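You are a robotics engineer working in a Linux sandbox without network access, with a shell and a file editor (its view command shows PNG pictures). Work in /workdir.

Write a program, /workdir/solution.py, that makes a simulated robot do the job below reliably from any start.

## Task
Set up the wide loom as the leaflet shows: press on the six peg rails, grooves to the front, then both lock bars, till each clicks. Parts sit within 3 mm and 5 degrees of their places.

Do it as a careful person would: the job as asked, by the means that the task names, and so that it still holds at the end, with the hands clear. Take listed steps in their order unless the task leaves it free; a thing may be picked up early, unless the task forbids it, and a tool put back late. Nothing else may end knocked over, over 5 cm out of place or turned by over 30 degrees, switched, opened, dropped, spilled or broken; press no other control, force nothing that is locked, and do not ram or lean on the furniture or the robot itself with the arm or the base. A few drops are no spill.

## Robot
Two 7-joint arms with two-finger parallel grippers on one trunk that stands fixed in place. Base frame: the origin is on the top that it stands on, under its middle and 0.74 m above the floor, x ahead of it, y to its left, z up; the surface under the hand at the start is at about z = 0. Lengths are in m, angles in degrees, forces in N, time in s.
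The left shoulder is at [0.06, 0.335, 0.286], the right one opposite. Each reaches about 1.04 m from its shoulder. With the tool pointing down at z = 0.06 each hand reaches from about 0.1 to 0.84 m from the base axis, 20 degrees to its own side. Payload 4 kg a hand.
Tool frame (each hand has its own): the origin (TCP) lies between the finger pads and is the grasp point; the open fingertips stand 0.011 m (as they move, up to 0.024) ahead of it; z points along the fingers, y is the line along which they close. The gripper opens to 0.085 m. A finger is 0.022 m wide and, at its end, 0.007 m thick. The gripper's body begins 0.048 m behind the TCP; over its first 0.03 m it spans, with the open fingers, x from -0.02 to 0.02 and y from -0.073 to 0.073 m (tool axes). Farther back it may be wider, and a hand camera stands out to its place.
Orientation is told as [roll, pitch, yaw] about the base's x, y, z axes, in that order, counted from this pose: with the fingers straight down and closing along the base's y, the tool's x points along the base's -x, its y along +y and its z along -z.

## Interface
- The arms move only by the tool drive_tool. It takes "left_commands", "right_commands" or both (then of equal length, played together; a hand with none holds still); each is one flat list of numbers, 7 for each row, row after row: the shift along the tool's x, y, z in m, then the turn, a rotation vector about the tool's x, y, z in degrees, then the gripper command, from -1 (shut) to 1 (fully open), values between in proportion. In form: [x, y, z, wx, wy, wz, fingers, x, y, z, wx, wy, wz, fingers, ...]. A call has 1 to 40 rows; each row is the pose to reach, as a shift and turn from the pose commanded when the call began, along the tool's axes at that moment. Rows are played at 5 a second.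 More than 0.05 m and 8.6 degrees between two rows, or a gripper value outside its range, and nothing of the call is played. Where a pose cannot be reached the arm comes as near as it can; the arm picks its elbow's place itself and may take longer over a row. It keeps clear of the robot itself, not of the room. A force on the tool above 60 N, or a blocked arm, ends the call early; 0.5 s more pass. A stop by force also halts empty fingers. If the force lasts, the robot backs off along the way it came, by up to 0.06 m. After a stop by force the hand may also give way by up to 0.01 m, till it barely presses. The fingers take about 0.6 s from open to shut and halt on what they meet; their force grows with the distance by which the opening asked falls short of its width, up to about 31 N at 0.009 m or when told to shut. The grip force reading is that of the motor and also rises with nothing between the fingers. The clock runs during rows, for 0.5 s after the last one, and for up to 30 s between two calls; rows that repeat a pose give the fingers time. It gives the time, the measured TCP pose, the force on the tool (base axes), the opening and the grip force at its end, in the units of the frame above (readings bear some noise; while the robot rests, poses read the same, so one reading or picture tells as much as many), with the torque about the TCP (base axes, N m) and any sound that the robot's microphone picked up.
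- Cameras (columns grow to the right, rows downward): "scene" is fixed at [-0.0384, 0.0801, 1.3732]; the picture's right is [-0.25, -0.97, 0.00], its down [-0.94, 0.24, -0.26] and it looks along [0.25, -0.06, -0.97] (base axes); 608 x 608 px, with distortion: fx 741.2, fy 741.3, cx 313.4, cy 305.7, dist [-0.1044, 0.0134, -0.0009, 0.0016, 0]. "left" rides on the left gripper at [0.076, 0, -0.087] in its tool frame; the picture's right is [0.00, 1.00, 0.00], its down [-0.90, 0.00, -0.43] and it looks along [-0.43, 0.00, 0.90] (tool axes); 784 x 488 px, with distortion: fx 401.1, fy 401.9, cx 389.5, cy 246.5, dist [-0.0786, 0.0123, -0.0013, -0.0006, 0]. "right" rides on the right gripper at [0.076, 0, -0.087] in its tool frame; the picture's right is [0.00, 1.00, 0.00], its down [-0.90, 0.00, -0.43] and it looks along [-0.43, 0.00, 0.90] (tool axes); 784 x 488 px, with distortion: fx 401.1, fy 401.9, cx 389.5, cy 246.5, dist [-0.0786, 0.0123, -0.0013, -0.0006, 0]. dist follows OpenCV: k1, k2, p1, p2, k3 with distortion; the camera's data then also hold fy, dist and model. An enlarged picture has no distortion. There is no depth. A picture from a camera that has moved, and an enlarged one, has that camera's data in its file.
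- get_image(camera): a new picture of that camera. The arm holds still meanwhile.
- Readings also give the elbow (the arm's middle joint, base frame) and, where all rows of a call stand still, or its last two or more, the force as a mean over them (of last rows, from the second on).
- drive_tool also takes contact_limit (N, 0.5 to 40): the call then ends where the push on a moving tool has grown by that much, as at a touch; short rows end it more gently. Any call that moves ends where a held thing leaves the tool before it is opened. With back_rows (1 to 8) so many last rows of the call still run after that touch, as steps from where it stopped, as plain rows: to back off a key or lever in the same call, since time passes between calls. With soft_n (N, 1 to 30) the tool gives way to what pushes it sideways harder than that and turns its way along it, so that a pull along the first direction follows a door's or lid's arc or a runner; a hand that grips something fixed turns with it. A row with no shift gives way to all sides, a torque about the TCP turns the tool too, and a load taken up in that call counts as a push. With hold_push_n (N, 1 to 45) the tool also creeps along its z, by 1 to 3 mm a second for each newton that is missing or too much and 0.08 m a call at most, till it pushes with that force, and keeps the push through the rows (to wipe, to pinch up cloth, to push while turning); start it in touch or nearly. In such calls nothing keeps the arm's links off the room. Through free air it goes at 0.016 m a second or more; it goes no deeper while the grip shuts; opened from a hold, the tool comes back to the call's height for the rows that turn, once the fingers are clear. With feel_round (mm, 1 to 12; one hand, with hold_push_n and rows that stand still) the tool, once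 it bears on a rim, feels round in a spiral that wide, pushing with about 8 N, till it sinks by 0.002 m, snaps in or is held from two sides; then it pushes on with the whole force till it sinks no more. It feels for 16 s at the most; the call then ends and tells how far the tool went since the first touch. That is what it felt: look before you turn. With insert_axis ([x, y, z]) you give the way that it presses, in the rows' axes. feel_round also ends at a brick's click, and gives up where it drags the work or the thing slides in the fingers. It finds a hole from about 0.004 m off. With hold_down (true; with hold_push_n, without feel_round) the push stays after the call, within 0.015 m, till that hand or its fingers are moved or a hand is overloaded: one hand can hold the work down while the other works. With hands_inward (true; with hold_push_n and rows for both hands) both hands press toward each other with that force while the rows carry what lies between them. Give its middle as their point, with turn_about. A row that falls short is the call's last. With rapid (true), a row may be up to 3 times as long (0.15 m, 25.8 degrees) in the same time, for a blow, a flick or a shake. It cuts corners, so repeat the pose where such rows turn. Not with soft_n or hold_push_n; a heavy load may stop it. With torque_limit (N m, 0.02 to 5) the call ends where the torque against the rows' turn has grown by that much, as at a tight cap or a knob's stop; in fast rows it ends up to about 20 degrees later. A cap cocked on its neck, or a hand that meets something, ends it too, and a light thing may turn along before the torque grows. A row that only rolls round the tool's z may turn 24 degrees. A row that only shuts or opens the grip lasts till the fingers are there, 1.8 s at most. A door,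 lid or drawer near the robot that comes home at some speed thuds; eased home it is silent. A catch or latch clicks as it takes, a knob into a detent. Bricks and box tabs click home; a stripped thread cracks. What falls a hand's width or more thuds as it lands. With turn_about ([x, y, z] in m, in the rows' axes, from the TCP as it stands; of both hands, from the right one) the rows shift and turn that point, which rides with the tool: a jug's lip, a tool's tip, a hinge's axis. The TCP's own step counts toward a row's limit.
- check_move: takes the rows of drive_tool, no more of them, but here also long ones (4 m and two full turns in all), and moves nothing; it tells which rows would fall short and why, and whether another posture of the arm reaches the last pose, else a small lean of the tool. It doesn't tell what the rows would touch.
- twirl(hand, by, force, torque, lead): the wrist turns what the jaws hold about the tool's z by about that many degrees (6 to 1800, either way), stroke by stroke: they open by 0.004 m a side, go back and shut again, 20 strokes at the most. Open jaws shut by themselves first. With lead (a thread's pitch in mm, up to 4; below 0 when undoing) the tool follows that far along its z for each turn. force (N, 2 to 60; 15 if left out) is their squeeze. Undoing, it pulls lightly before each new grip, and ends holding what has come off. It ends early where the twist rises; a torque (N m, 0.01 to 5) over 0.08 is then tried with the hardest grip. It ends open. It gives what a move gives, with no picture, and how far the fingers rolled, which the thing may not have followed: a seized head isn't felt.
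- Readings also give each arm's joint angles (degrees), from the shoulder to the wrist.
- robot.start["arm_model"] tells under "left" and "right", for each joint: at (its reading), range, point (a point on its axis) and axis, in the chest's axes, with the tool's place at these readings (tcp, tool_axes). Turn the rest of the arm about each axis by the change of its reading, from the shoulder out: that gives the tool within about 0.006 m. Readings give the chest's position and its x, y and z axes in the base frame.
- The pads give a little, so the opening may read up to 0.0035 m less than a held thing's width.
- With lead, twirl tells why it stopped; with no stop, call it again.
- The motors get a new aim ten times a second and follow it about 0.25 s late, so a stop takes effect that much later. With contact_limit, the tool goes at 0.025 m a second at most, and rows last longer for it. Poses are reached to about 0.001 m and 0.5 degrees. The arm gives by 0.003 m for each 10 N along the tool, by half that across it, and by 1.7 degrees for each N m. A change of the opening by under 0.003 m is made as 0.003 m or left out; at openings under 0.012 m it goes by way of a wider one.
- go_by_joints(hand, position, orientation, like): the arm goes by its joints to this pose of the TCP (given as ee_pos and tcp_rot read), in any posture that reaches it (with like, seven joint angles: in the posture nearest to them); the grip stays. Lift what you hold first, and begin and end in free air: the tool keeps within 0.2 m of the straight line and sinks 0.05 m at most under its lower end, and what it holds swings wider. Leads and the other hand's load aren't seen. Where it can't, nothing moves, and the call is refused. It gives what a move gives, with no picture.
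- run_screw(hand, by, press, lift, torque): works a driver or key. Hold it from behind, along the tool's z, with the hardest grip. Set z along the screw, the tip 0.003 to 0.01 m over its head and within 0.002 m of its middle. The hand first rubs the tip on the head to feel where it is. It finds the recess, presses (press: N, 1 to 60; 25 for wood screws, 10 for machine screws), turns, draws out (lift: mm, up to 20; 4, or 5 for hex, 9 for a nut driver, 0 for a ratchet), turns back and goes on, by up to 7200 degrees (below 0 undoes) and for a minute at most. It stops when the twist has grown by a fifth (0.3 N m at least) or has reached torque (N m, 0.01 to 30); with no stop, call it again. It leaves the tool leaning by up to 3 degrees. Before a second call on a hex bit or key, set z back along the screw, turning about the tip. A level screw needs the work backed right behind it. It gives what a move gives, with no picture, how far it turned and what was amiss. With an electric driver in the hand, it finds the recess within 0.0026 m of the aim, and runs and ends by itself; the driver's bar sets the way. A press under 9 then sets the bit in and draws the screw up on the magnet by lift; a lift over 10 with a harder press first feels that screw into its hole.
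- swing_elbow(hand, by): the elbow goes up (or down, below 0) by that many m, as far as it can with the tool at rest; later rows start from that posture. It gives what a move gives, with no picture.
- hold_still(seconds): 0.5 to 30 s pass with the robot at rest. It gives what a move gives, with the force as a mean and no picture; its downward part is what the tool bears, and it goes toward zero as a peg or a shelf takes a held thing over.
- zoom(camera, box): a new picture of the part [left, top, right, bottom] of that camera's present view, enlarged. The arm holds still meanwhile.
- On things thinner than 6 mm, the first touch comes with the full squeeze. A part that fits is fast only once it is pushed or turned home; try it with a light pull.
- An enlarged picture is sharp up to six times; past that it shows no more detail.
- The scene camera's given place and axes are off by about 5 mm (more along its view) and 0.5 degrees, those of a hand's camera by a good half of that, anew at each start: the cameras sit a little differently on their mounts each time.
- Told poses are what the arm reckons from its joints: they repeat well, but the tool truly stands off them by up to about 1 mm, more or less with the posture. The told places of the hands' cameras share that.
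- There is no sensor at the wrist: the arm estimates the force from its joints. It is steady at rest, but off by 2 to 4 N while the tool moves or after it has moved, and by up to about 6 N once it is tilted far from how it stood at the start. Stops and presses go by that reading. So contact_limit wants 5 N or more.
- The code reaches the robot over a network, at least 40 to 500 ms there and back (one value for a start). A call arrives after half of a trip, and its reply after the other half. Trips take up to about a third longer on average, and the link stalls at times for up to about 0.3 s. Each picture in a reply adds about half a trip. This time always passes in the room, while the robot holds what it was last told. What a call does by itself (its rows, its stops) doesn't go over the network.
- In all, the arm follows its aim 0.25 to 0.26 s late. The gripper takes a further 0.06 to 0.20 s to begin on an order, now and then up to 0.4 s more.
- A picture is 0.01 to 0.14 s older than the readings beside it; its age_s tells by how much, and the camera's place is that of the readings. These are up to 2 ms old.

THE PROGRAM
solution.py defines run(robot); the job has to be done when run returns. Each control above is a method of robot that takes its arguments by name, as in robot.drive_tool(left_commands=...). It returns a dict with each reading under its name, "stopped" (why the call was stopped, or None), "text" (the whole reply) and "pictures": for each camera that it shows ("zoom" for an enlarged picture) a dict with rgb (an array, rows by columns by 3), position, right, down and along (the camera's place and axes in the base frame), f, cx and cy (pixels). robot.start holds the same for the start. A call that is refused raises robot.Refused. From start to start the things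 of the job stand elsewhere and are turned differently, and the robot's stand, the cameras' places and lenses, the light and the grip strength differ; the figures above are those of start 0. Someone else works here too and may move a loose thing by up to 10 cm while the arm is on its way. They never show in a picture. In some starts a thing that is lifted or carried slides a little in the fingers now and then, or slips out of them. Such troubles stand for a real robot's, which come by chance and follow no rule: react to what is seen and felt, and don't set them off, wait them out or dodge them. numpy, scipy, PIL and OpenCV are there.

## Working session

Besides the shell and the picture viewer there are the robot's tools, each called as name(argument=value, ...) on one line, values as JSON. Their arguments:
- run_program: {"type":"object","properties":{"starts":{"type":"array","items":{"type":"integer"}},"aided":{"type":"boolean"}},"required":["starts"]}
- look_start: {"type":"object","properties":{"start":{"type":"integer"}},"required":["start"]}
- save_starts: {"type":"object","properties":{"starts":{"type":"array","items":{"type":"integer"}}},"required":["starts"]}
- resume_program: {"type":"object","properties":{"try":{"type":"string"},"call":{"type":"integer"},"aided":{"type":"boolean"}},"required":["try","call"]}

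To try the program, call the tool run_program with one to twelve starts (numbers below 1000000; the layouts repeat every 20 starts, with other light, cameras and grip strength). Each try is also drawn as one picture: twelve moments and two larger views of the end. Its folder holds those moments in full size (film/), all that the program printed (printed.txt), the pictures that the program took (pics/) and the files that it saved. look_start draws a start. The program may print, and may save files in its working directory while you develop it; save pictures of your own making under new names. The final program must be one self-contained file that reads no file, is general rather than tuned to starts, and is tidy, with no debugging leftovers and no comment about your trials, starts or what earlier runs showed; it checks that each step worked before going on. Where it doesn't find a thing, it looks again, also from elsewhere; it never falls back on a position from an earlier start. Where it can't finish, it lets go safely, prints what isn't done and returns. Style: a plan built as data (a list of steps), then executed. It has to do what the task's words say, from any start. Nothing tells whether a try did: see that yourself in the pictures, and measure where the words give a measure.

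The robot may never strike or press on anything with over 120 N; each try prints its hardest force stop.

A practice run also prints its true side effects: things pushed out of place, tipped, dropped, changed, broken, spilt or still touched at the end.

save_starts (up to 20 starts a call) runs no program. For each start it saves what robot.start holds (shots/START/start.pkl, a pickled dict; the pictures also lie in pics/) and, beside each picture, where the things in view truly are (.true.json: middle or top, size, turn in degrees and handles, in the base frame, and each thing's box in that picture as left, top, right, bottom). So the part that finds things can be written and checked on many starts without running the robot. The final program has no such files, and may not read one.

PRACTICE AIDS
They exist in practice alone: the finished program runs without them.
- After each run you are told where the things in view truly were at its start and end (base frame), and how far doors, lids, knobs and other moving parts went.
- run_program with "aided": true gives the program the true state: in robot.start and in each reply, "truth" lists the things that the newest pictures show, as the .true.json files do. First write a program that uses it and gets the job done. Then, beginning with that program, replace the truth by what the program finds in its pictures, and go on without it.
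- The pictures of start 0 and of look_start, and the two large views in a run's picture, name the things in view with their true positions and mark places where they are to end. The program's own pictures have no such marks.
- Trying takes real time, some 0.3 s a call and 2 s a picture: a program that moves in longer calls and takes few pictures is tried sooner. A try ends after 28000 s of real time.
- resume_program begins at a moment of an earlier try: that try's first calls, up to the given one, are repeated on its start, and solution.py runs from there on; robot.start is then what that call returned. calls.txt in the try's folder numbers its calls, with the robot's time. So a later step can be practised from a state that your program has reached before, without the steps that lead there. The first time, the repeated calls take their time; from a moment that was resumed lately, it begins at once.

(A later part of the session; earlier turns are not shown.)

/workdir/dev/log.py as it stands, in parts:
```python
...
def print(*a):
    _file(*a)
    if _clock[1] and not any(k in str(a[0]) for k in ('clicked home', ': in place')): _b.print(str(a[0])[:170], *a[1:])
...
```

run_program(starts=[530,531,532,533,534,535,536,537,538,539])

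```text
start 530: the program ran to its end; ended at 583 s after 305 calls; force stops 0; side effects: none; picture: runs/041_start530/film.png
truly, at the start (base frame, m): wide loom plate middle [0.213, 0.077, 0.017], turned -84.0 degrees; pink peg rail middle [0.27, 0.27, 0.019], turned -83.0 degrees; blue peg rail middle [0.254, 0.399, 0.019], turned -83.0 degrees; pink peg rail middle [0.269, -0.22, 0.019], turned -91.0 degrees; blue peg rail middle [0.262, 0.335, 0.019], turned -83.0 degrees; pink peg rail middle [0.27, -0.155, 0.019], turned -91.0 degrees; blue peg rail middle [0.269, -0.285, 0.019], turned -91.0 degrees; purple lock bar middle [0.394, 0.351, 0.021], turned -83.0 degrees; purple lock bar middle [0.402, -0.222, 0.021], turned -91.0 degrees; wide loom leaflet middle [0.55, 0.01, 0.133], turned -91.0 degrees; right rail board middle [0.297, -0.221, 0.004], turned -91.0 degrees; left rail board middle [0.29, 0.338, 0.004], turned -83.0 degrees
truly, at the end (base frame, m): wide loom plate middle [0.215, 0.077, 0.017], turned -84.0 degrees; pink peg rail middle [0.213, 0.092, 0.027], turned -84.0 degrees; blue peg rail middle [0.21, 0.122, 0.027], turned -84.0 degrees; pink peg rail middle [0.219, 0.032, 0.027], turned -84.0 degrees; blue peg rail middle [0.216, 0.062, 0.027], turned -84.0 degrees; pink peg rail middle [0.207, 0.152, 0.027], turned -84.0 degrees; blue peg rail middle [0.222, 0.002, 0.027], turned -84.0 degrees; purple lock bar middle [0.297, 0.085, 0.033], turned -84.0 degrees; purple lock bar middle [0.132, 0.069, 0.033], turned -84.0 degrees; yellow tie-dyed t-shirt middle [0.256, 0.621, 0.034], its own corners (two of the hem, then the upper outer ends) [[0.335, 0.629, 0.002], [0.264, 0.618, 0.001], [0.207, 0.719,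 0.001], [0.31, 0.545, 0.001]], the middle of its top edge [0.168, 0.645, 0.008], 20% lying open; right rail board middle [0.297, -0.221, 0.004], turned -91.0 degrees; left rail board middle [0.29, 0.338, 0.004], turned -83.0 degrees
pink rail in lane 1: clicked home
pink rail in lane 3: clicked home
press on the pink rail in lane 5: a pink part is not under the hand as expected
press on the pink rail in lane 5: a pink part is no longer to be seen where it was
pink rail in lane 5: clicked home
blue rail in lane 2: clicked home
blue rail in lane 4: clicked home
blue rail in lane 6: clicked home
front lock bar: clicked home
back lock bar: clicked home
pink rail in lane 1: in place (0.2 mm, 0.2 degrees off)
blue rail in lane 2: in place (0.3 mm, 0.2 degrees off)
pink rail in lane 3: in place (0.3 mm, 0.2 degrees off)
blue rail in lane 4: in place (0.2 mm, 0.2 degrees off)
pink rail in lane 5: in place (0.2 mm, 0.1 degrees off)
blue rail in lane 6: in place (0.2 mm, 0.2 degrees off)
front lock bar: in place (0.2 mm, 0.6 degrees off)
back lock bar: in place (0.2 mm, 0.7 degrees off)
The loom is set up.

start 531: the program ran to its end; ended at 541 s after 301 calls; force stops 0; side effects: none; picture: runs/041_start531/film.png
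truly, at the start (base frame, m): wide loom plate middle [0.241, 0.13, 0.017], turned -93.0 degrees; pink peg rail middle [0.264, 0.33, 0.019], turned -88.0 degrees; blue peg rail middle [0.259, 0.46, 0.019], turned -88.0 degrees; pink peg rail middle [0.276, -0.131, 0.019], turned -83.0 degrees; blue peg rail middle [0.262, 0.395, 0.019], turned -88.0 degrees; pink peg rail middle [0.268, -0.066, 0.019], turned -83.0 degrees; blue peg rail middle [0.283, -0.196, 0.019], turned -83.0 degrees; purple lock bar middle [0.395, 0.399, 0.021], turned -88.0 degrees; purple lock bar middle [0.408, -0.116, 0.021], turned -83.0 degrees; wide loom leaflet middle [0.568, 0.054, 0.133], turned -91.0 degrees; right rail board middle [0.303, -0.128, 0.004], turned -83.0 degrees; left rail board middle [0.29, 0.396, 0.004], turned -88.0 degrees; yellow tie-dyed t-shirt middle [0.256, 0.671, 0.034], its own corners (two of the hem, then the upper outer ends) [[0.335, 0.679, 0.002], [0.264, 0.668, 0.001], [0.207, 0.769, 0.001], [0.31, 0.595, 0.001]], the middle of its top edge [0.168, 0.695, 0.008], 20% lying open
truly, at the end (base frame, m): wide loom plate middle [0.242, 0.13, 0.017], turned -93.0 degrees; pink peg rail middle [0.243, 0.145, 0.027], turned -93.0 degrees; blue peg rail middle [0.245, 0.175, 0.027], turned -94.0 degrees; pink peg rail middle [0.239, 0.085, 0.027], turned -93.0 degrees; blue peg rail middle [0.241, 0.115, 0.027], turned -93.0 degrees; pink peg rail middle [0.247, 0.205, 0.027], turned -93.0 degrees; blue peg rail middle [0.238, 0.055, 0.027], turned -93.0 degrees; purple lock bar middle [0.325, 0.125, 0.033], turned 87.0 degrees; purple lock bar middle [0.159, 0.135, 0.033], turned -93.0 degrees; yellow tie-dyed t-shirt middle [0.256, 0.671, 0.034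], its own corners (two of the hem, then the upper outer ends) [[0.335, 0.679, 0.002], [0.264, 0.668, 0.001], [0.207, 0.769, 0.001], [0.31, 0.595, 0.001]], the middle of its top edge [0.168, 0.695, 0.008], 20% lying open; right rail board middle [0.303, -0.128, 0.004], turned -83.0 degrees; left rail board middle [0.29, 0.396, 0.004], turned -88.0 degrees
pink rail in lane 1: clicked home
pink rail in lane 3: clicked home
press on the pink rail in lane 5: the fingers did not close on the pink part as planned
press on the pink rail in lane 5: a pink part is no longer to be seen where it was
pink rail in lane 5: clicked home
blue rail in lane 2: clicked home
blue rail in lane 4: clicked home
blue rail in lane 6: clicked home
front lock bar: clicked home
back lock bar: clicked home
pink rail in lane 1: in place (0.4 mm, 0.4 degrees off)
blue rail in lane 2: in place (0.3 mm, 0.3 degrees off)
pink rail in lane 3: in place (0.1 mm, 0.2 degrees off)
blue rail in lane 4: in place (0.1 mm, 0.4 degrees off)
pink rail in lane 5: in place (0.2 mm, 0.1 degrees off)
blue rail in lane 6: in place (0.2 mm, 0.1 degrees off)
front lock bar: in place (0.1 mm, 0.5 degrees off)
back lock bar: in place (0.3 mm, 0.1 degrees off)
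The loom is set up.

start 532: the program ran to its end; ended at 733 s after 375 calls; force stops 0; side effects: none; picture: runs/041_start532/film.png
truly, at the start (base frame, m): wide loom plate middle [0.305, 0.073, 0.017], turned -84.0 degrees; pink peg rail middle [0.337, 0.3, 0.014], turned 91.0 degrees; blue peg rail middle [0.3, 0.408, 0.019], turned -84.0 degrees; pink peg rail middle [0.339, -0.221, 0.019], turned -87.0 degrees; blue peg rail middle [0.307, 0.343, 0.019], turned -84.0 degrees; pink peg rail middle [0.335, -0.156, 0.019], turned -87.0 degrees; blue peg rail middle [0.341, -0.256, 0.014], turned -85.0 degrees; purple lock bar middle [0.439, 0.356, 0.021], turned -84.0 degrees; purple lock bar middle [0.472, -0.213, 0.021], turned -87.0 degrees; wide loom leaflet middle [0.62, 0.075, 0.133], turned -90.0 degrees; right rail board middle [0.367, -0.219, 0.004], turned -87.0 degrees; left rail board middle [0.335, 0.346, 0.004], turned -84.0 degrees
truly, at the end (base frame, m): wide loom plate middle [0.305, 0.073, 0.017], turned -84.0 degrees; pink peg rail middle [0.297, 0.147, 0.027], turned -84.0 degrees; blue peg rail middle [0.3, 0.117, 0.027], turned -83.0 degrees; pink peg rail middle [0.31, 0.028, 0.027], turned -84.0 degrees; blue peg rail middle [0.307, 0.058, 0.027], turned -84.0 degrees; pink peg rail middle [0.304, 0.088, 0.027], turned -84.0 degrees; blue peg rail middle [0.314, -0.002, 0.027], turned -84.0 degrees; purple lock bar middle [0.388, 0.082, 0.033], turned -84.0 degrees; purple lock bar middle [0.223, 0.063, 0.033], turned -84.0 degrees; yellow tie-dyed t-shirt middle [0.306, 0.621, 0.034], its own corners (two of the hem, then the upper outer ends) [[0.386, 0.629, 0.002], [0.314, 0.618, 0.001], [0.257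, 0.719, 0.001], [0.361, 0.545, 0.001]], the middle of its top edge [0.218, 0.645, 0.008], 20% lying open; right rail board middle [0.367, -0.219, 0.004], turned -87.0 degrees; left rail board middle [0.335, 0.346, 0.004], turned -84.0 degrees
standing up a pink part
pink rail in lane 1: clicked home
pink rail in lane 3: clicked home
press on the pink rail in lane 5: a pink part is no longer to be seen where it was
pink rail in lane 5: clicked home
blue rail in lane 2: clicked home
blue rail in lane 4: clicked home
standing up a blue part
press on the blue rail in lane 6: the blue part slipped out of the fingers
standing up a blue part
blue rail in lane 6: clicked home
front lock bar: clicked home
back lock bar: clicked home
pink rail in lane 1: in place (0.3 mm, 0.4 degrees off)
blue rail in lane 2: in place (0.4 mm, 0.5 degrees off)
pink rail in lane 3: in place (0.3 mm, 0.3 degrees off)
blue rail in lane 4: in place (0.2 mm, 0.3 degrees off)
pink rail in lane 5: in place (0.2 mm, 0.1 degrees off)
blue rail in lane 6: in place (0.1 mm, 0.1 degrees off)
front lock bar: in place (0.1 mm, 0.4 degrees off)
back lock bar: in place (0.2 mm, 0.7 degrees off)
The loom is set up.

start 533: the program ran to its end; ended at 653 s after 327 calls; force stops 0; side effects: none; picture: runs/041_start533/film.png
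truly, at the start (base frame, m): wide loom plate middle [0.311, 0.023, 0.017], turned 2.0 degrees; pink peg rail middle [0.276, 0.201, 0.019], turned -89.0 degrees; blue peg rail middle [0.273, 0.331, 0.019], turned -89.0 degrees; pink peg rail middle [0.283, -0.243, 0.019], turned -82.0 degrees; blue peg rail middle [0.274, 0.266, 0.019], turned -89.0 degrees; pink peg rail middle [0.269, -0.164, 0.014], turned -93.0 degrees; blue peg rail middle [0.292, -0.307, 0.019], turned -82.0 degrees; purple lock bar middle [0.407, 0.269, 0.021], turned -89.0 degrees; purple lock bar middle [0.414, -0.225, 0.021], turned -82.0 degrees; wide loom leaflet middle [0.57, 0.025, 0.133], turned -90.0 degrees; right rail board middle [0.31, -0.239, 0.004], turned -82.0 degrees; left rail board middle [0.302, 0.267, 0.004], turned -89.0 degrees; yellow tie-dyed t-shirt middle [0.256, 0.571, 0.034], its own corners (two of the hem, then the upper outer ends) [[0.336, 0.579, 0.002], [0.264, 0.568, 0.001], [0.207, 0.669, 0.001], [0.311, 0.495, 0.001]], the middle of its top edge [0.168, 0.595, 0.008], 20% lying open
truly, at the end (base frame, m): wide loom plate middle [0.311, 0.023, 0.017], turned 2.0 degrees; pink peg rail middle [0.355, 0.025, 0.027], turned 2.0 degrees; blue peg rail middle [0.385, 0.026, 0.027], turned 2.0 degrees; pink peg rail middle [0.296, 0.023, 0.027], turned 2.0 degrees; blue peg rail middle [0.325, 0.024, 0.027], turned 2.0 degrees; pink peg rail middle [0.236, 0.02, 0.027], turned 2.0 degrees; blue peg rail middle [0.266, 0.021, 0.027], turned 2.0 degrees; purple lock bar middle [0.307, 0.106, 0.033], turned 2.0 degrees; purple lock bar middle [0.314, -0.06, 0.033], turned -178.0 degrees; yellow tie-dyed t-shirt middle [0.256, 0.571, 0.034], its own corners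 (two of the hem, then the upper outer ends) [[0.336, 0.579, 0.002], [0.264, 0.568, 0.001], [0.207, 0.669, 0.001], [0.311, 0.495, 0.001]], the middle of its top edge [0.168, 0.595, 0.008], 20% lying open; right rail board middle [0.31, -0.239, 0.004], turned -82.0 degrees
standing up a pink part
pink rail in lane 1: clicked home
pink rail in lane 3: clicked home
pink rail in lane 5: clicked home
blue rail in lane 2: clicked home
blue rail in lane 4: clicked home
blue rail in lane 6: clicked home
front lock bar: clicked home
back lock bar: clicked home
pink rail in lane 1: in place (0.2 mm, 0.4 degrees off)
blue rail in lane 2: in place (0.3 mm, 0.2 degrees off)
pink rail in lane 3: in place (0.1 mm, 0.4 degrees off)
blue rail in lane 4: in place (0.2 mm, 0.2 degrees off)
pink rail in lane 5: in place (0.1 mm, 0.1 degrees off)
blue rail in lane 6: in place (0.1 mm, 0.2 degrees off)
front lock bar: in place (0.3 mm, 0.1 degrees off)
back lock bar: in place (0.2 mm, 0.8 degrees off)
The loom is set up.

start 534: the program ran to its end; ended at 544 s after 274 calls; force stops 0; side effects: none; picture: runs/041_start534/film.png
truly, at the start (base frame, m): wide loom plate middle [0.246, 0.019, 0.017], turned -82.0 degrees; pink peg rail middle [0.24, 0.215, 0.019], turned -90.0 degrees; blue peg rail middle [0.239, 0.345, 0.019], turned -90.0 degrees; pink peg rail middle [0.272, -0.249, 0.019], turned -88.0 degrees; blue peg rail middle [0.24, 0.28, 0.019], turned -90.0 degrees; pink peg rail middle [0.27, -0.184, 0.019], turned -88.0 degrees; blue peg rail middle [0.274, -0.314, 0.019], turned -88.0 degrees; purple lock bar middle [0.373, 0.28, 0.021], turned -90.0 degrees; purple lock bar middle [0.405, -0.245, 0.021], turned -88.0 degrees; wide loom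 leaflet middle [0.556, 0.043, 0.133], turned -92.0 degrees; left rail board middle [0.268, 0.28, 0.004], turned -90.0 degrees; right rail board middle [0.3, -0.249, 0.004], turned -88.0 degrees; yellow tie-dyed t-shirt middle [0.256, 0.571, 0.034], its own corners (two of the hem, then the upper outer ends) [[0.336, 0.579, 0.002], [0.264, 0.568, 0.001], [0.207, 0.669, 0.001], [0.311, 0.495, 0.001]], the middle of its top edge [0.168, 0.595, 0.008], 20% lying open
truly, at the end (base frame, m): wide loom plate middle [0.247, 0.019, 0.017], turned -82.0 degrees; pink peg rail middle [0.236, 0.094, 0.027], turned -82.0 degrees; blue peg rail middle [0.24, 0.064, 0.027], turned -82.0 degrees; pink peg rail middle [0.253, -0.025, 0.027], turned -82.0 degrees; blue peg rail middle [0.249, 0.005, 0.027], turned -82.0 degrees; pink peg rail middle [0.245, 0.034, 0.027], turned -82.0 degrees; blue peg rail middle [0.257, -0.055, 0.027], turned -82.0 degrees; purple lock bar middle [0.329, 0.031, 0.033], turned -82.0 degrees; purple lock bar middle [0.165, 0.008, 0.033], turned -82.0 degrees; yellow tie-dyed t-shirt middle [0.256, 0.571, 0.034], its own corners (two of the hem, then the upper outer ends) [[0.336, 0.579, 0.002], [0.264, 0.568, 0.001], [0.207, 0.669, 0.001], [0.311, 0.495, 0.001]], the middle of its top edge [0.168, 0.595, 0.008], 20% lying open; right rail board middle [0.3, -0.249, 0.004], turned -88.0 degrees
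pink rail in lane 1: clicked home
pink rail in lane 3: clicked home
pink rail in lane 5: clicked home
blue rail in lane 2: clicked home
blue rail in lane 4: clicked home
blue rail in lane 6: clicked home
front lock bar: clicked home
back lock bar: clicked home
pink rail in lane 1: in place (0.4 mm, 0.4 degrees off)
blue rail in lane 2: in place (0.5 mm, 0.2 degrees off)
pink rail in lane 3: in place (0.4 mm, 0.2 degrees off)
blue rail in lane 4: in place (0.2 mm, 0.3 degrees off)
pink rail in lane 5: in place (0.3 mm, 0.3 degrees off)
blue rail in lane 6: in place (0.1 mm, 0.3 degrees off)
front lock bar: in place (0.2 mm, 0.2 degrees off)
back lock bar: in place (0.1 mm, 0.6 degrees off)
The loom is set up.

start 535: the program ran to its end; ended at 662 s after 311 calls; force stops 0; side effects: none; picture: runs/041_start535/film.png
truly, at the start (base frame, m): wide loom plate middle [0.371, 0.173, 0.017], turned 97.0 degrees; pink peg rail middle [0.33, 0.364, 0.019], turned -87.0 degrees; blue peg rail middle [0.323, 0.494, 0.019], turned -87.0 degrees; pink peg rail middle [0.317, -0.08, 0.019], turned -90.0 degrees; blue peg rail middle [0.326, 0.429, 0.019], turned -87.0 degrees; pink peg rail middle [0.317, -0.015, 0.019], turned -90.0 degrees; blue peg rail middle [0.317, -0.145, 0.019], turned -90.0 degrees; purple lock bar middle [0.459, 0.436, 0.021], turned -87.0 degrees; purple lock bar middle [0.45, -0.08, 0.021], turned -90.0 degrees; left rail board middle [0.354, 0.43, 0.004], turned -87.0 degrees; right rail board middle [0.345, -0.08, 0.004], turned -90.0 degrees; wide loom leaflet middle [0.616, 0.175, 0.133], turned -89.0 degrees; yellow tie-dyed t-shirt middle [0.306, 0.721, 0.034], its own corners (two of the hem, then the upper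 outer ends) [[0.386, 0.729, 0.002], [0.314, 0.718, 0.001], [0.257, 0.819, 0.001], [0.361, 0.645, 0.001]], the middle of its top edge [0.218, 0.745, 0.008], 20% lying open
truly, at the end (base frame, m): wide loom plate middle [0.371, 0.174, 0.017], turned 97.0 degrees; pink peg rail middle [0.366, 0.219, 0.027], turned 97.0 degrees; blue peg rail middle [0.362, 0.248, 0.027], turned 96.0 degrees; pink peg rail middle [0.379, 0.099, 0.027], turned 97.0 degrees; blue peg rail middle [0.369, 0.189, 0.027], turned 96.0 degrees; pink peg rail middle [0.372, 0.159, 0.027], turned 97.0 degrees; blue peg rail middle [0.376, 0.129, 0.027], turned 97.0 degrees; purple lock bar middle [0.453, 0.183, 0.033], turned 97.0 degrees; purple lock bar middle [0.288, 0.164, 0.033], turned -83.0 degrees; yellow tie-dyed t-shirt middle [0.306, 0.721, 0.034], its own corners (two of the hem, then the upper outer ends) [[0.386, 0.729, 0.002], [0.314, 0.718, 0.001], [0.257, 0.819, 0.001], [0.361, 0.645, 0.001]], the middle of its top edge [0.218, 0.745, 0.008], 20% lying open; left rail board middle [0.354, 0.43, 0.004], turned -87.0 degrees; right rail board middle [0.345, -0.08, 0.004], turned -90.0 degrees
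pink rail in lane 1: clicked home
pink rail in lane 3: clicked home
pink rail in lane 5: clicked home
blue rail in lane 2: clicked home
blue rail in lane 4: clicked home
blue rail in lane 6: clicked home
front lock bar: clicked home
back lock bar: clicked home
pink rail in lane 1: in place (0.3 mm, 0.3 degrees off)
blue rail in lane 2: in place (0.3 mm, 0.3 degrees off)
pink rail in lane 3: in place (0.3 mm, 0.3 degrees off)
blue rail in lane 4: in place (0.2 mm, 0.3 degrees off)
pink rail in lane 5: in place (0.1 mm, 0.3 degrees off)
blue rail in lane 6: in place (0.3 mm, 0.2 degrees off)
front lock bar: in place (0.3 mm, 0.2 degrees off)
back lock bar: in place (0.3 mm, 0.5 degrees off)
The loom is set up.

start 536: the program ran to its end; ended at 554 s after 289 calls; force stops 0; side effects: none; picture: runs/041_start536/film.png
truly, at the start (base frame, m): wide loom plate middle [0.326, 0.162, 0.017], turned -179.0 degrees; pink peg rail middle [0.291, 0.37, 0.019], turned -93.0 degrees; blue peg rail middle [0.299, 0.499, 0.019], turned -93.0 degrees; pink peg rail middle [0.332, -0.128, 0.019], turned -81.0 degrees; blue peg rail middle [0.295, 0.434, 0.019], turned -93.0 degrees; pink peg rail middle [0.322, -0.064, 0.019], turned -81.0 degrees; blue peg rail middle [0.341, -0.192, 0.019], turned -81.0 degrees; purple lock bar middle [0.428, 0.427, 0.021], turned -93.0 degrees; purple lock bar middle [0.463, -0.108, 0.021], turned -81.0 degrees; right rail board middle [0.359, -0.124, 0.004], turned -81.0 degrees; left rail board middle [0.323, 0.433, 0.004], turned -93.0 degrees; wide loom leaflet middle [0.596, 0.237, 0.133], turned -93.0 degrees
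truly, at the end (base frame, m): wide loom plate middle [0.326, 0.161, 0.017], turned -179.0 degrees; pink peg rail middle [0.341, 0.162, 0.027], turned -179.0 degrees; blue peg rail middle [0.371, 0.162, 0.027], turned -179.0 degrees; pink peg rail middle [0.401, 0.163, 0.027], turned -179.0 degrees; blue peg rail middle [0.311, 0.161, 0.027], turned -179.0 degrees; pink peg rail middle [0.281, 0.16, 0.027], turned -179.0 degrees; blue peg rail middle [0.251, 0.16, 0.027], turned -179.0 degrees; purple lock bar middle [0.324, 0.244, 0.033], turned -179.0 degrees; purple lock bar middle [0.328, 0.078, 0.033], turned -179.0 degrees; yellow tie-dyed t-shirt middle [0.306, 0.721, 0.034], its own corners (two of the hem, then the upper outer ends) [[0.385, 0.729, 0.002], [0.314, 0.718, 0.001], [0.257, 0.819, 0.001], [0.36, 0.645, 0.001]], the middle of its top edge [0.218, 0.745, 0.008], 20% lying open; right rail board middle [0.359, -0.124, 0.004], turned -81.0 degrees; left rail board middle [0.323, 0.433, 0.004], turned -93.0 degrees
pink rail in lane 1: clicked home
pink rail in lane 3: clicked home
pink rail in lane 5: clicked home
blue rail in lane 2: clicked home
blue rail in lane 4: clicked home
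blue rail in lane 6: clicked home
press on the front lock bar: a purple part is not under the hand as expected
press on the front lock bar: a purple part is no longer to be seen where it was
front lock bar: clicked home
back lock bar: clicked home
pink rail in lane 1: in place (0.2 mm, 0.2 degrees off)
blue rail in lane 2: in place (0.1 mm, 0.0 degrees off)
pink rail in lane 3: in place (0.3 mm, 0.3 degrees off)
blue rail in lane 4: in place (0.1 mm, 0.1 degrees off)
pink rail in lane 5: in place (0.0 mm, 0.2 degrees off)
blue rail in lane 6: in place (0.3 mm, 0.4 degrees off)
front lock bar: in place (0.2 mm, 0.1 degrees off)
back lock bar: in place (0.1 mm, 0.0 degrees off)
The loom is set up.

start 537: the program ran to its end; ended at 773 s after 376 calls; force stops 0; side effects: none; picture: runs/041_start537/film.png
truly, at the start (base frame, m): wide loom plate middle [0.26, -0.024, 0.017], turned 167.0 degrees; pink peg rail middle [0.313, 0.174, 0.019], turned -89.0 degrees; blue peg rail middle [0.311, 0.304, 0.019], turned -89.0 degrees; pink peg rail middle [0.327, -0.285, 0.019], turned -92.0 degrees; blue peg rail middle [0.312, 0.239, 0.019], turned -89.0 degrees; pink peg rail middle [0.33, -0.22, 0.019], turned -92.0 degrees; blue peg rail middle [0.325, -0.35, 0.019], turned -92.0 degrees; purple lock bar middle [0.445, 0.241, 0.021], turned -89.0 degrees; purple lock bar middle [0.46, -0.29, 0.021], turned -92.0 degrees; wide loom leaflet middle [0.605, -0.01, 0.133], turned -89.0 degrees; right rail board middle [0.355, -0.286, 0.004], turned -92.0 degrees; left rail board middle [0.34, 0.24, 0.004], turned -89.0 degrees
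truly, at the end (base frame, m): wide loom plate middle [0.26, -0.024, 0.017], turned 167.0 degrees; pink peg rail middle [0.216, -0.015, 0.027], turned 168.0 degrees; blue peg rail middle [0.187, -0.008, 0.027], turned 167.0 degrees; pink peg rail middle [0.333, -0.041, 0.027], turned 168.0 degrees; blue peg rail middle [0.245, -0.021, 0.027], turned 167.0 degrees; pink peg rail middle [0.275, -0.028, 0.027], turned 167.0 degrees; blue peg rail middle [0.304, -0.034, 0.027], turned 167.0 degrees; purple lock bar middle [0.278, 0.057, 0.033], turned -13.0 degrees; purple lock bar middle [0.242, -0.105, 0.033], turned -13.0 degrees; yellow tie-dyed t-shirt middle [0.306, 0.521, 0.034], its own corners (two of the hem, then the upper outer ends) [[0.386, 0.529, 0.002], [0.314, 0.518, 0.001], [0.257, 0.619, 0.001], [0.361, 0.445, 0.001]], the middle of its top edge [0.218, 0.545, 0.008], 20% lying open; right rail board middle [0.355, -0.286, 0.004], turned -92.0 degrees
press on the pink rail in lane 1: a pink part is not under the hand as expected
press on the pink rail in lane 1: a pink part is no longer to be seen where it was
pink rail in lane 1: clicked home
pink rail in lane 3: clicked home
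pink rail in lane 5: clicked home
blue rail in lane 2: clicked home
blue rail in lane 4: clicked home
blue rail in lane 6: clicked home
press on the front lock bar: the purple part slipped out of the fingers
moving a purple part to a better place
standing up a purple part
press on the front lock bar: the purple part slipped out of the fingers
front lock bar: clicked home
back lock bar: clicked home
pink rail in lane 1: in place (0.3 mm, 0.4 degrees off)
blue rail in lane 2: in place (0.3 mm, 0.5 degrees off)
pink rail in lane 3: in place (0.2 mm, 0.1 degrees off)
blue rail in lane 4: in place (0.1 mm, 0.3 degrees off)
pink rail in lane 5: in place (0.3 mm, 0.5 degrees off)
blue rail in lane 6: in place (0.1 mm, 0.2 degrees off)
front lock bar: in place (0.3 mm, 0.6 degrees off)
back lock bar: in place (0.2 mm, 0.3 degrees off)
The loom is set up.

start 538: the program ran to its end; ended at 503 s after 271 calls; force stops 0; side effects: none; picture: runs/041_start538/film.png
truly, at the start (base frame, m): wide loom plate middle [0.31, 0.116, 0.017], turned -95.0 degrees; pink peg rail middle [0.296, 0.307, 0.019], turned -93.0 degrees; blue peg rail middle [0.304, 0.437, 0.019], turned -93.0 degrees; pink peg rail middle [0.347, -0.16, 0.019], turned -92.0 degrees; blue peg rail middle [0.3, 0.372, 0.019], turned -93.0 degrees; pink peg rail middle [0.349, -0.095, 0.019], turned -92.0 degrees; blue peg rail middle [0.346, -0.225, 0.019], turned -92.0 degrees; purple lock bar middle [0.433, 0.364, 0.021], turned -93.0 degrees; purple lock bar middle [0.48, -0.164, 0.021], turned -92.0 degrees; right rail board middle [0.375, -0.161, 0.004], turned -92.0 degrees; left rail board middle [0.328, 0.37, 0.004], turned -93.0 degrees; wide loom leaflet middle [0.62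, 0.125, 0.133], turned -90.0 degrees; yellow tie-dyed t-shirt middle [0.306, 0.671, 0.034], its own corners (two of the hem, then the upper outer ends) [[0.385, 0.679, 0.002], [0.314, 0.668, 0.001], [0.257, 0.769, 0.001], [0.36, 0.595, 0.001]], the middle of its top edge [0.218, 0.695, 0.008], 20% lying open
truly, at the end (base frame, m): wide loom plate middle [0.31, 0.116, 0.017], turned -95.0 degrees; pink peg rail middle [0.317, 0.191, 0.027], turned -95.0 degrees; blue peg rail middle [0.315, 0.161, 0.027], turned -95.0 degrees; pink peg rail middle [0.306, 0.071, 0.027], turned -95.0 degrees; blue peg rail middle [0.309, 0.101, 0.027], turned -95.0 degrees; pink peg rail middle [0.312, 0.131, 0.027], turned -95.0 degrees; blue peg rail middle [0.304, 0.041, 0.027], turned -95.0 degrees; purple lock bar middle [0.228, 0.123, 0.033], turned 85.0 degrees; purple lock bar middle [0.393, 0.109, 0.033], turned -95.0 degrees; yellow tie-dyed t-shirt middle [0.306, 0.671, 0.034], its own corners (two of the hem, then the upper outer ends) [[0.385, 0.679, 0.002], [0.314, 0.668, 0.001], [0.257, 0.769, 0.001], [0.36, 0.595, 0.001]], the middle of its top edge [0.218, 0.695, 0.008], 20% lying open; right rail board middle [0.375, -0.161, 0.004], turned -92.0 degrees; left rail board middle [0.328, 0.37, 0.004], turned -93.0 degrees
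pink rail in lane 1: clicked home
pink rail in lane 3: clicked home
pink rail in lane 5: clicked home
blue rail in lane 2: clicked home
blue rail in lane 4: clicked home
blue rail in lane 6: clicked home
front lock bar: clicked home
back lock bar: clicked home
pink rail in lane 1: in place (0.0 mm, 0.1 degrees off)
blue rail in lane 2: in place (0.3 mm, 0.2 degrees off)
pink rail in lane 3: in place (0.1 mm, 0.2 degrees off)
blue rail in lane 4: in place (0.2 mm, 0.1 degrees off)
pink rail in lane 5: in place (0.3 mm, 0.2 degrees off)
blue rail in lane 6: in place (0.2 mm, 0.4 degrees off)
front lock bar: in place (0.3 mm, 0.1 degrees off)
back lock bar: in place (0.2 mm, 0.4 degrees off)
The loom is set up.

start 539: the program ran to its end; ended at 559 s after 305 calls; force stops 0; side effects: none; picture: runs/041_start539/film.png
truly, at the start (base frame, m): wide loom plate middle [0.313, 0.085, 0.017], turned -90.0 degrees; pink peg rail middle [0.312, 0.262, 0.019], turned -92.0 degrees; blue peg rail middle [0.316, 0.392, 0.019], turned -92.0 degrees; pink peg rail middle [0.33, -0.169, 0.019], turned -85.0 degrees; blue peg rail middle [0.314, 0.327, 0.019], turned -92.0 degrees; pink peg rail middle [0.312, -0.106, 0.014], turned -61.0 degrees; blue peg rail middle [0.336, -0.234, 0.019], turned -85.0 degrees; purple lock bar middle [0.447, 0.322, 0.021], turned -92.0 degrees; purple lock bar middle [0.463, -0.158, 0.021], turned -85.0 degrees; wide loom leaflet middle [0.617, 0.077, 0.133], turned -91.0 degrees; right rail board middle [0.358, -0.167, 0.004], turned -85.0 degrees; left rail board middle [0.342, 0.326, 0.004], turned -92.0 degrees; yellow tie-dyed t-shirt middle [0.306, 0.621, 0.034], its own corners (two of the hem, then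 the upper outer ends) [[0.386, 0.629, 0.002], [0.314, 0.618, 0.001], [0.257, 0.719, 0.001], [0.361, 0.545, 0.001]], the middle of its top edge [0.218, 0.645, 0.008], 20% lying open
truly, at the end (base frame, m): wide loom plate middle [0.314, 0.084, 0.017], turned -90.0 degrees; pink peg rail middle [0.314, 0.159, 0.027], turned -90.0 degrees; blue peg rail middle [0.314, 0.129, 0.027], turned -90.0 degrees; pink peg rail middle [0.314, 0.039, 0.027], turned -90.0 degrees; blue peg rail middle [0.314, 0.069, 0.027], turned -90.0 degrees; pink peg rail middle [0.314, 0.099, 0.027], turned -90.0 degrees; blue peg rail middle [0.314, 0.009, 0.027], turned -90.0 degrees; purple lock bar middle [0.231, 0.084, 0.033], turned 90.0 degrees; purple lock bar middle [0.397, 0.085, 0.033], turned -90.0 degrees; yellow tie-dyed t-shirt middle [0.306, 0.621, 0.034], its own corners (two of the hem, then the upper outer ends) [[0.386, 0.629, 0.002], [0.314, 0.618, 0.001], [0.257, 0.719, 0.001], [0.361, 0.545, 0.001]], the middle of its top edge [0.218, 0.645, 0.008], 20% lying open; right rail board middle [0.358, -0.167, 0.004], turned -85.0 degrees; left rail board middle [0.342, 0.326, 0.004], turned -92.0 degrees
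press on the pink rail in lane 1: the pink part slipped out of the fingers
pink rail in lane 1: clicked home
standing up a pink part
pink rail in lane 3: clicked home
pink rail in lane 5: clicked home
blue rail in lane 2: clicked home
blue rail in lane 4: clicked home
blue rail in lane 6: clicked home
front lock bar: clicked home
back lock bar: clicked home
pink rail in lane 1: in place (0.1 mm, 0.2 degrees off)
blue rail in lane 2: in place (0.2 mm, 0.2 degrees off)
pink rail in lane 3: in place (0.1 mm, 0.4 degrees off)
blue rail in lane 4: in place (0.2 mm, 0.1 degrees off)
pink rail in lane 5: in place (0.3 mm, 0.3 degrees off)
blue rail in lane 6: in place (0.2 mm, 0.3 degrees off)
front lock bar: in place (0.4 mm, 0.3 degrees off)
back lock bar: in place (0.3 mm, 0.3 degrees off)
The loom is set up.
```

```bash
cd /workdir && cat > dev/u4.py <<'E'
import numpy as np, glob, cv2
# true end poses as reported (mm, degrees): plate; pink, blue x3 alternating; two bars.  All rails z=27, all bars z=33.
T={
520:"287,-18,-94 293,57,-95 290,27,-95 283,-63,-95 286,-33,-95 288,-3,-94 281,-92,-95 204,-11,-94 369,-24,86",
521:"229,22,-93 233,97,-93 232,67,-93 227,-23,-93 228,7,-93 230,37,-93 225,-53,-93 146,26,-93 312,17,-93",
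522:"293,-20,-82 282,54,-82 287,24,-82 299,-65,-82 295,-35,-82 291,-5,-82 303,-95,-82 375,-9,-82 210,-32,-82",
523:"275,19,-96 283,93,-96 280,63,-96 270,-26,-96 273,4,-96 276,34,-96 267,-56,-96 192,28,-96 357,10,-96",
524:"241,76,-101 255,150,-101 249,120,-101 232,32,-101 238,61,-101 243,91,-101 226,2,-101 159,92,79 322,60,-101",
525:"269,176,-93 266,131,-93 271,221,-93 269,191,-93 268,161,-93 272,251,-93 265,102,-93 351,172,87 186,180,-93",
526:"297,220,-2 342,218,-2 312,219,-2 282,220,-2 372,217,-2 222,222,-2 252,221,-2 300,303,178 294,137,-2",
527:"297,82,-94 301,157,-93 299,127,-94 294,37,-94 296,67,-93 297,97,-93 292,7,-93 214,87,-94 379,77,-94",
528:"313,177,-92 316,252,-92 315,222,-92 312,132,-92 313,162,-92 314,192,-92 311,102,-92 396,175,88 230,180,-92",
529:"288,24,-94 294,99,-94 291,69,-94 285,-21,-94 287,9,-94 289,39,-94 283,-51,-94 205,30,-94 371,18,-94",
530:"215,77,-84 213,92,-84 210,122,-84 219,32,-84 216,62,-84 207,152,-84 222,2,-84 297,85,-84 132,69,-84",
531:"242,130,-93 243,145,-93 245,175,-94 239,85,-93 241,115,-93 247,205,-93 238,55,-93 325,125,87 159,135,-93",
532:"305,73,-84 297,147,-84 300,117,-83 310,28,-84 307,58,-84 304,88,-84 314,-2,-84 388,82,-84 223,63,-84",
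533:"311,23,2 355,25,2 385,26,2 296,23,2 325,24,2 236,20,2 266,21,2 307,106,2 314,-60,-178",
534:"247,19,-82 236,94,-82 240,64,-82 253,-25,-82 249,5,-82 245,34,-82 257,-55,-82 329,31,-82 165,8,-82",
535:"371,174,97 366,219,97 362,248,96 379,99,97 369,189,96 372,159,97 376,129,97 453,183,97 288,164,-83",
536:"326,161,-179 341,162,-179 371,162,-179 401,163,-179 311,161,-179 281,160,-179 251,160,-179 324,244,-179 328,78,-179",
537:"260,-24,167 216,-15,168 187,-8,167 333,-41,168 245,-21,167 275,-28,167 304,-34,167 278,57,-13 242,-105,-13",
538:"310,116,-95 317,191,-95 315,161,-95 306,71,-95 309,101,-95 312,131,-95 304,41,-95 228,123,85 393,109,-95",
539:"314,84,-90 314,159,-90 314,129,-90 314,39,-90 314,69,-90 314,99,-90 314,9,-90 231,84,90 397,85,-90"}
seats={0:[(-75,0),(-15,0),(45,0)],1:[(-45,0),(15,0),(75,0)],2:[(0,-83),(0,83)]}
worst=[]
for s,t in T.items():
    p,*parts=[np.array(x.split(','),float) for x in t.split()]
    a=np.radians(p[2]); R=np.array([[np.cos(a),np.sin(a)],[-np.sin(a),np.cos(a)]]); used=set()
    for i,q in enumerate(parts):
        k=2 if i>5 else i%2; d=np.linalg.norm(R@(q[:2]-p[:2])-np.array(seats[k]),axis=1); used.add((k,d.argmin()))
        m=180 if k==2 else 360
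        worst.append((d.min(),abs((q[2]-p[2]+m/2)%m-m/2)))
    assert len(used)==8
print('worst mm, deg (with rounding):',np.max(worst,0).round(1))
ims=[]
for r in sorted(glob.glob('runs/04[01]_*')):
    f=sorted(glob.glob(r+'/pics/*_left.png')+glob.glob(r+'/pics/*_right.png'))[-1]
    im=cv2.resize(cv2.imread(f),None,fx=.4,fy=.4,interpolation=cv2.INTER_AREA); cv2.putText(im,r[-3:],(4,16),0,.5,(0,255,255)); ims.append(im)
cv2.imwrite('v/a.png',np.vstack([np.hstack(ims[k:k+5]) for k in range(0,20,5)]))
E
python3 dev/u4.py
for k in "slipped" "no longer" "did not close" "did not click" "NOT confirmed" "Not done" "loom is set up"; do echo "$k: $(cat runs/039_*/printed.txt runs/04[01]_*/printed.txt | grep -c "$k") events in $(grep -l "$k" runs/039_*/printed.txt runs/04[01]_*/printed.txt | wc -l) tries"; done
md5sum solution.py runs/041_start539/solution.py runs/040_start520/solution.py; grep -n -i "log(\|truth\|start [0-9]\|trial\|debug\|TODO" solution.py
```

```text
worst mm, deg (with rounding): [1.4 1. ]
slipped: 7 events in 5 tries
no longer: 10 events in 10 tries
did not close: 1 events in 1 tries
did not click: 0 events in 0 tries
NOT confirmed: 0 events in 0 tries
Not done: 0 events in 0 tries
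loom is set up: 21 events in 21 tries
a8592f627a43f9c2b52088b6ccda8b12  solution.py
a8592f627a43f9c2b52088b6ccda8b12  runs/041_start539/solution.py
a8592f627a43f9c2b52088b6ccda8b12  runs/040_start520/solution.py
```

View /workdir/v/a.png

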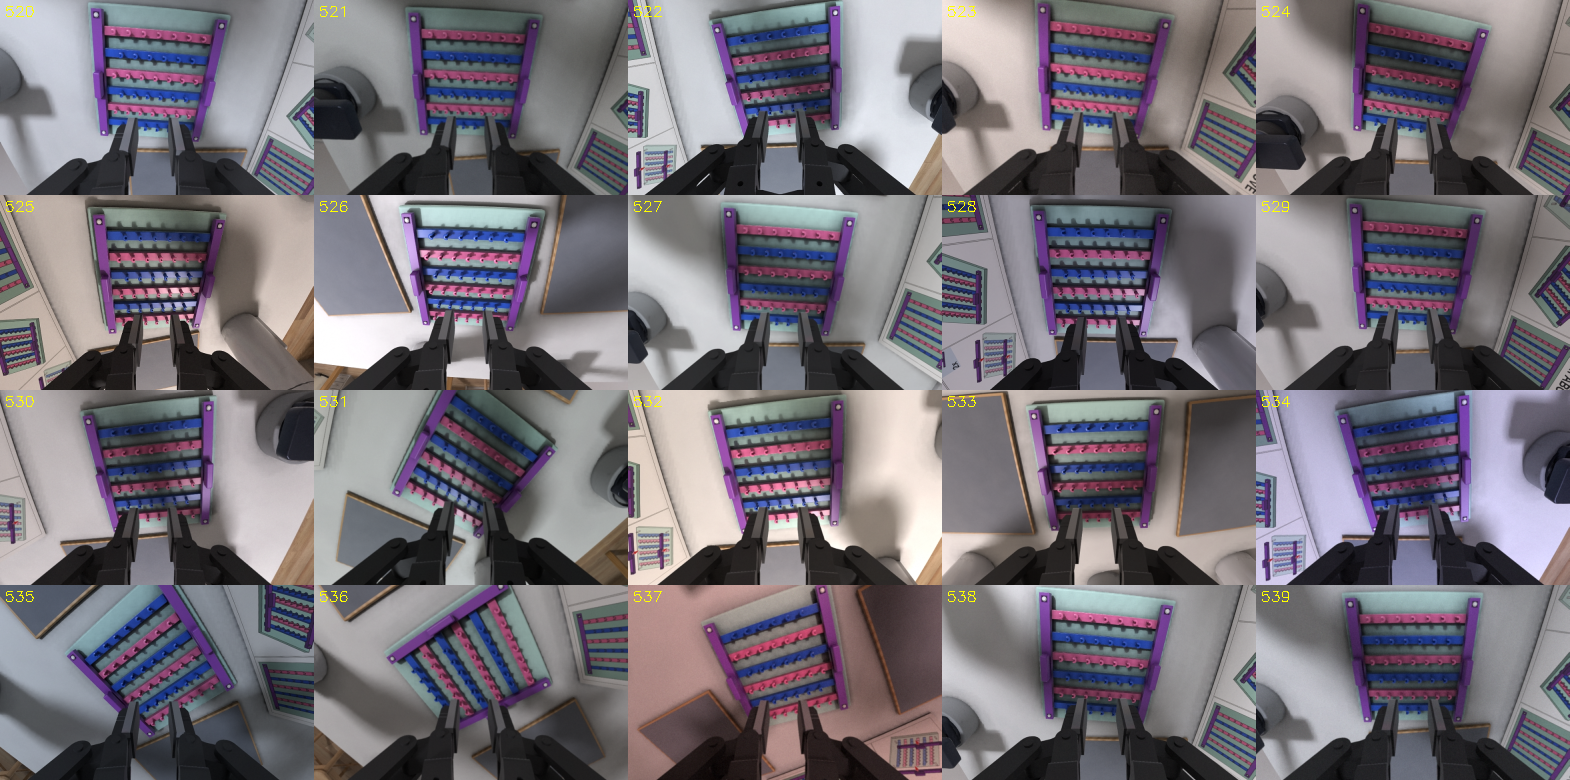

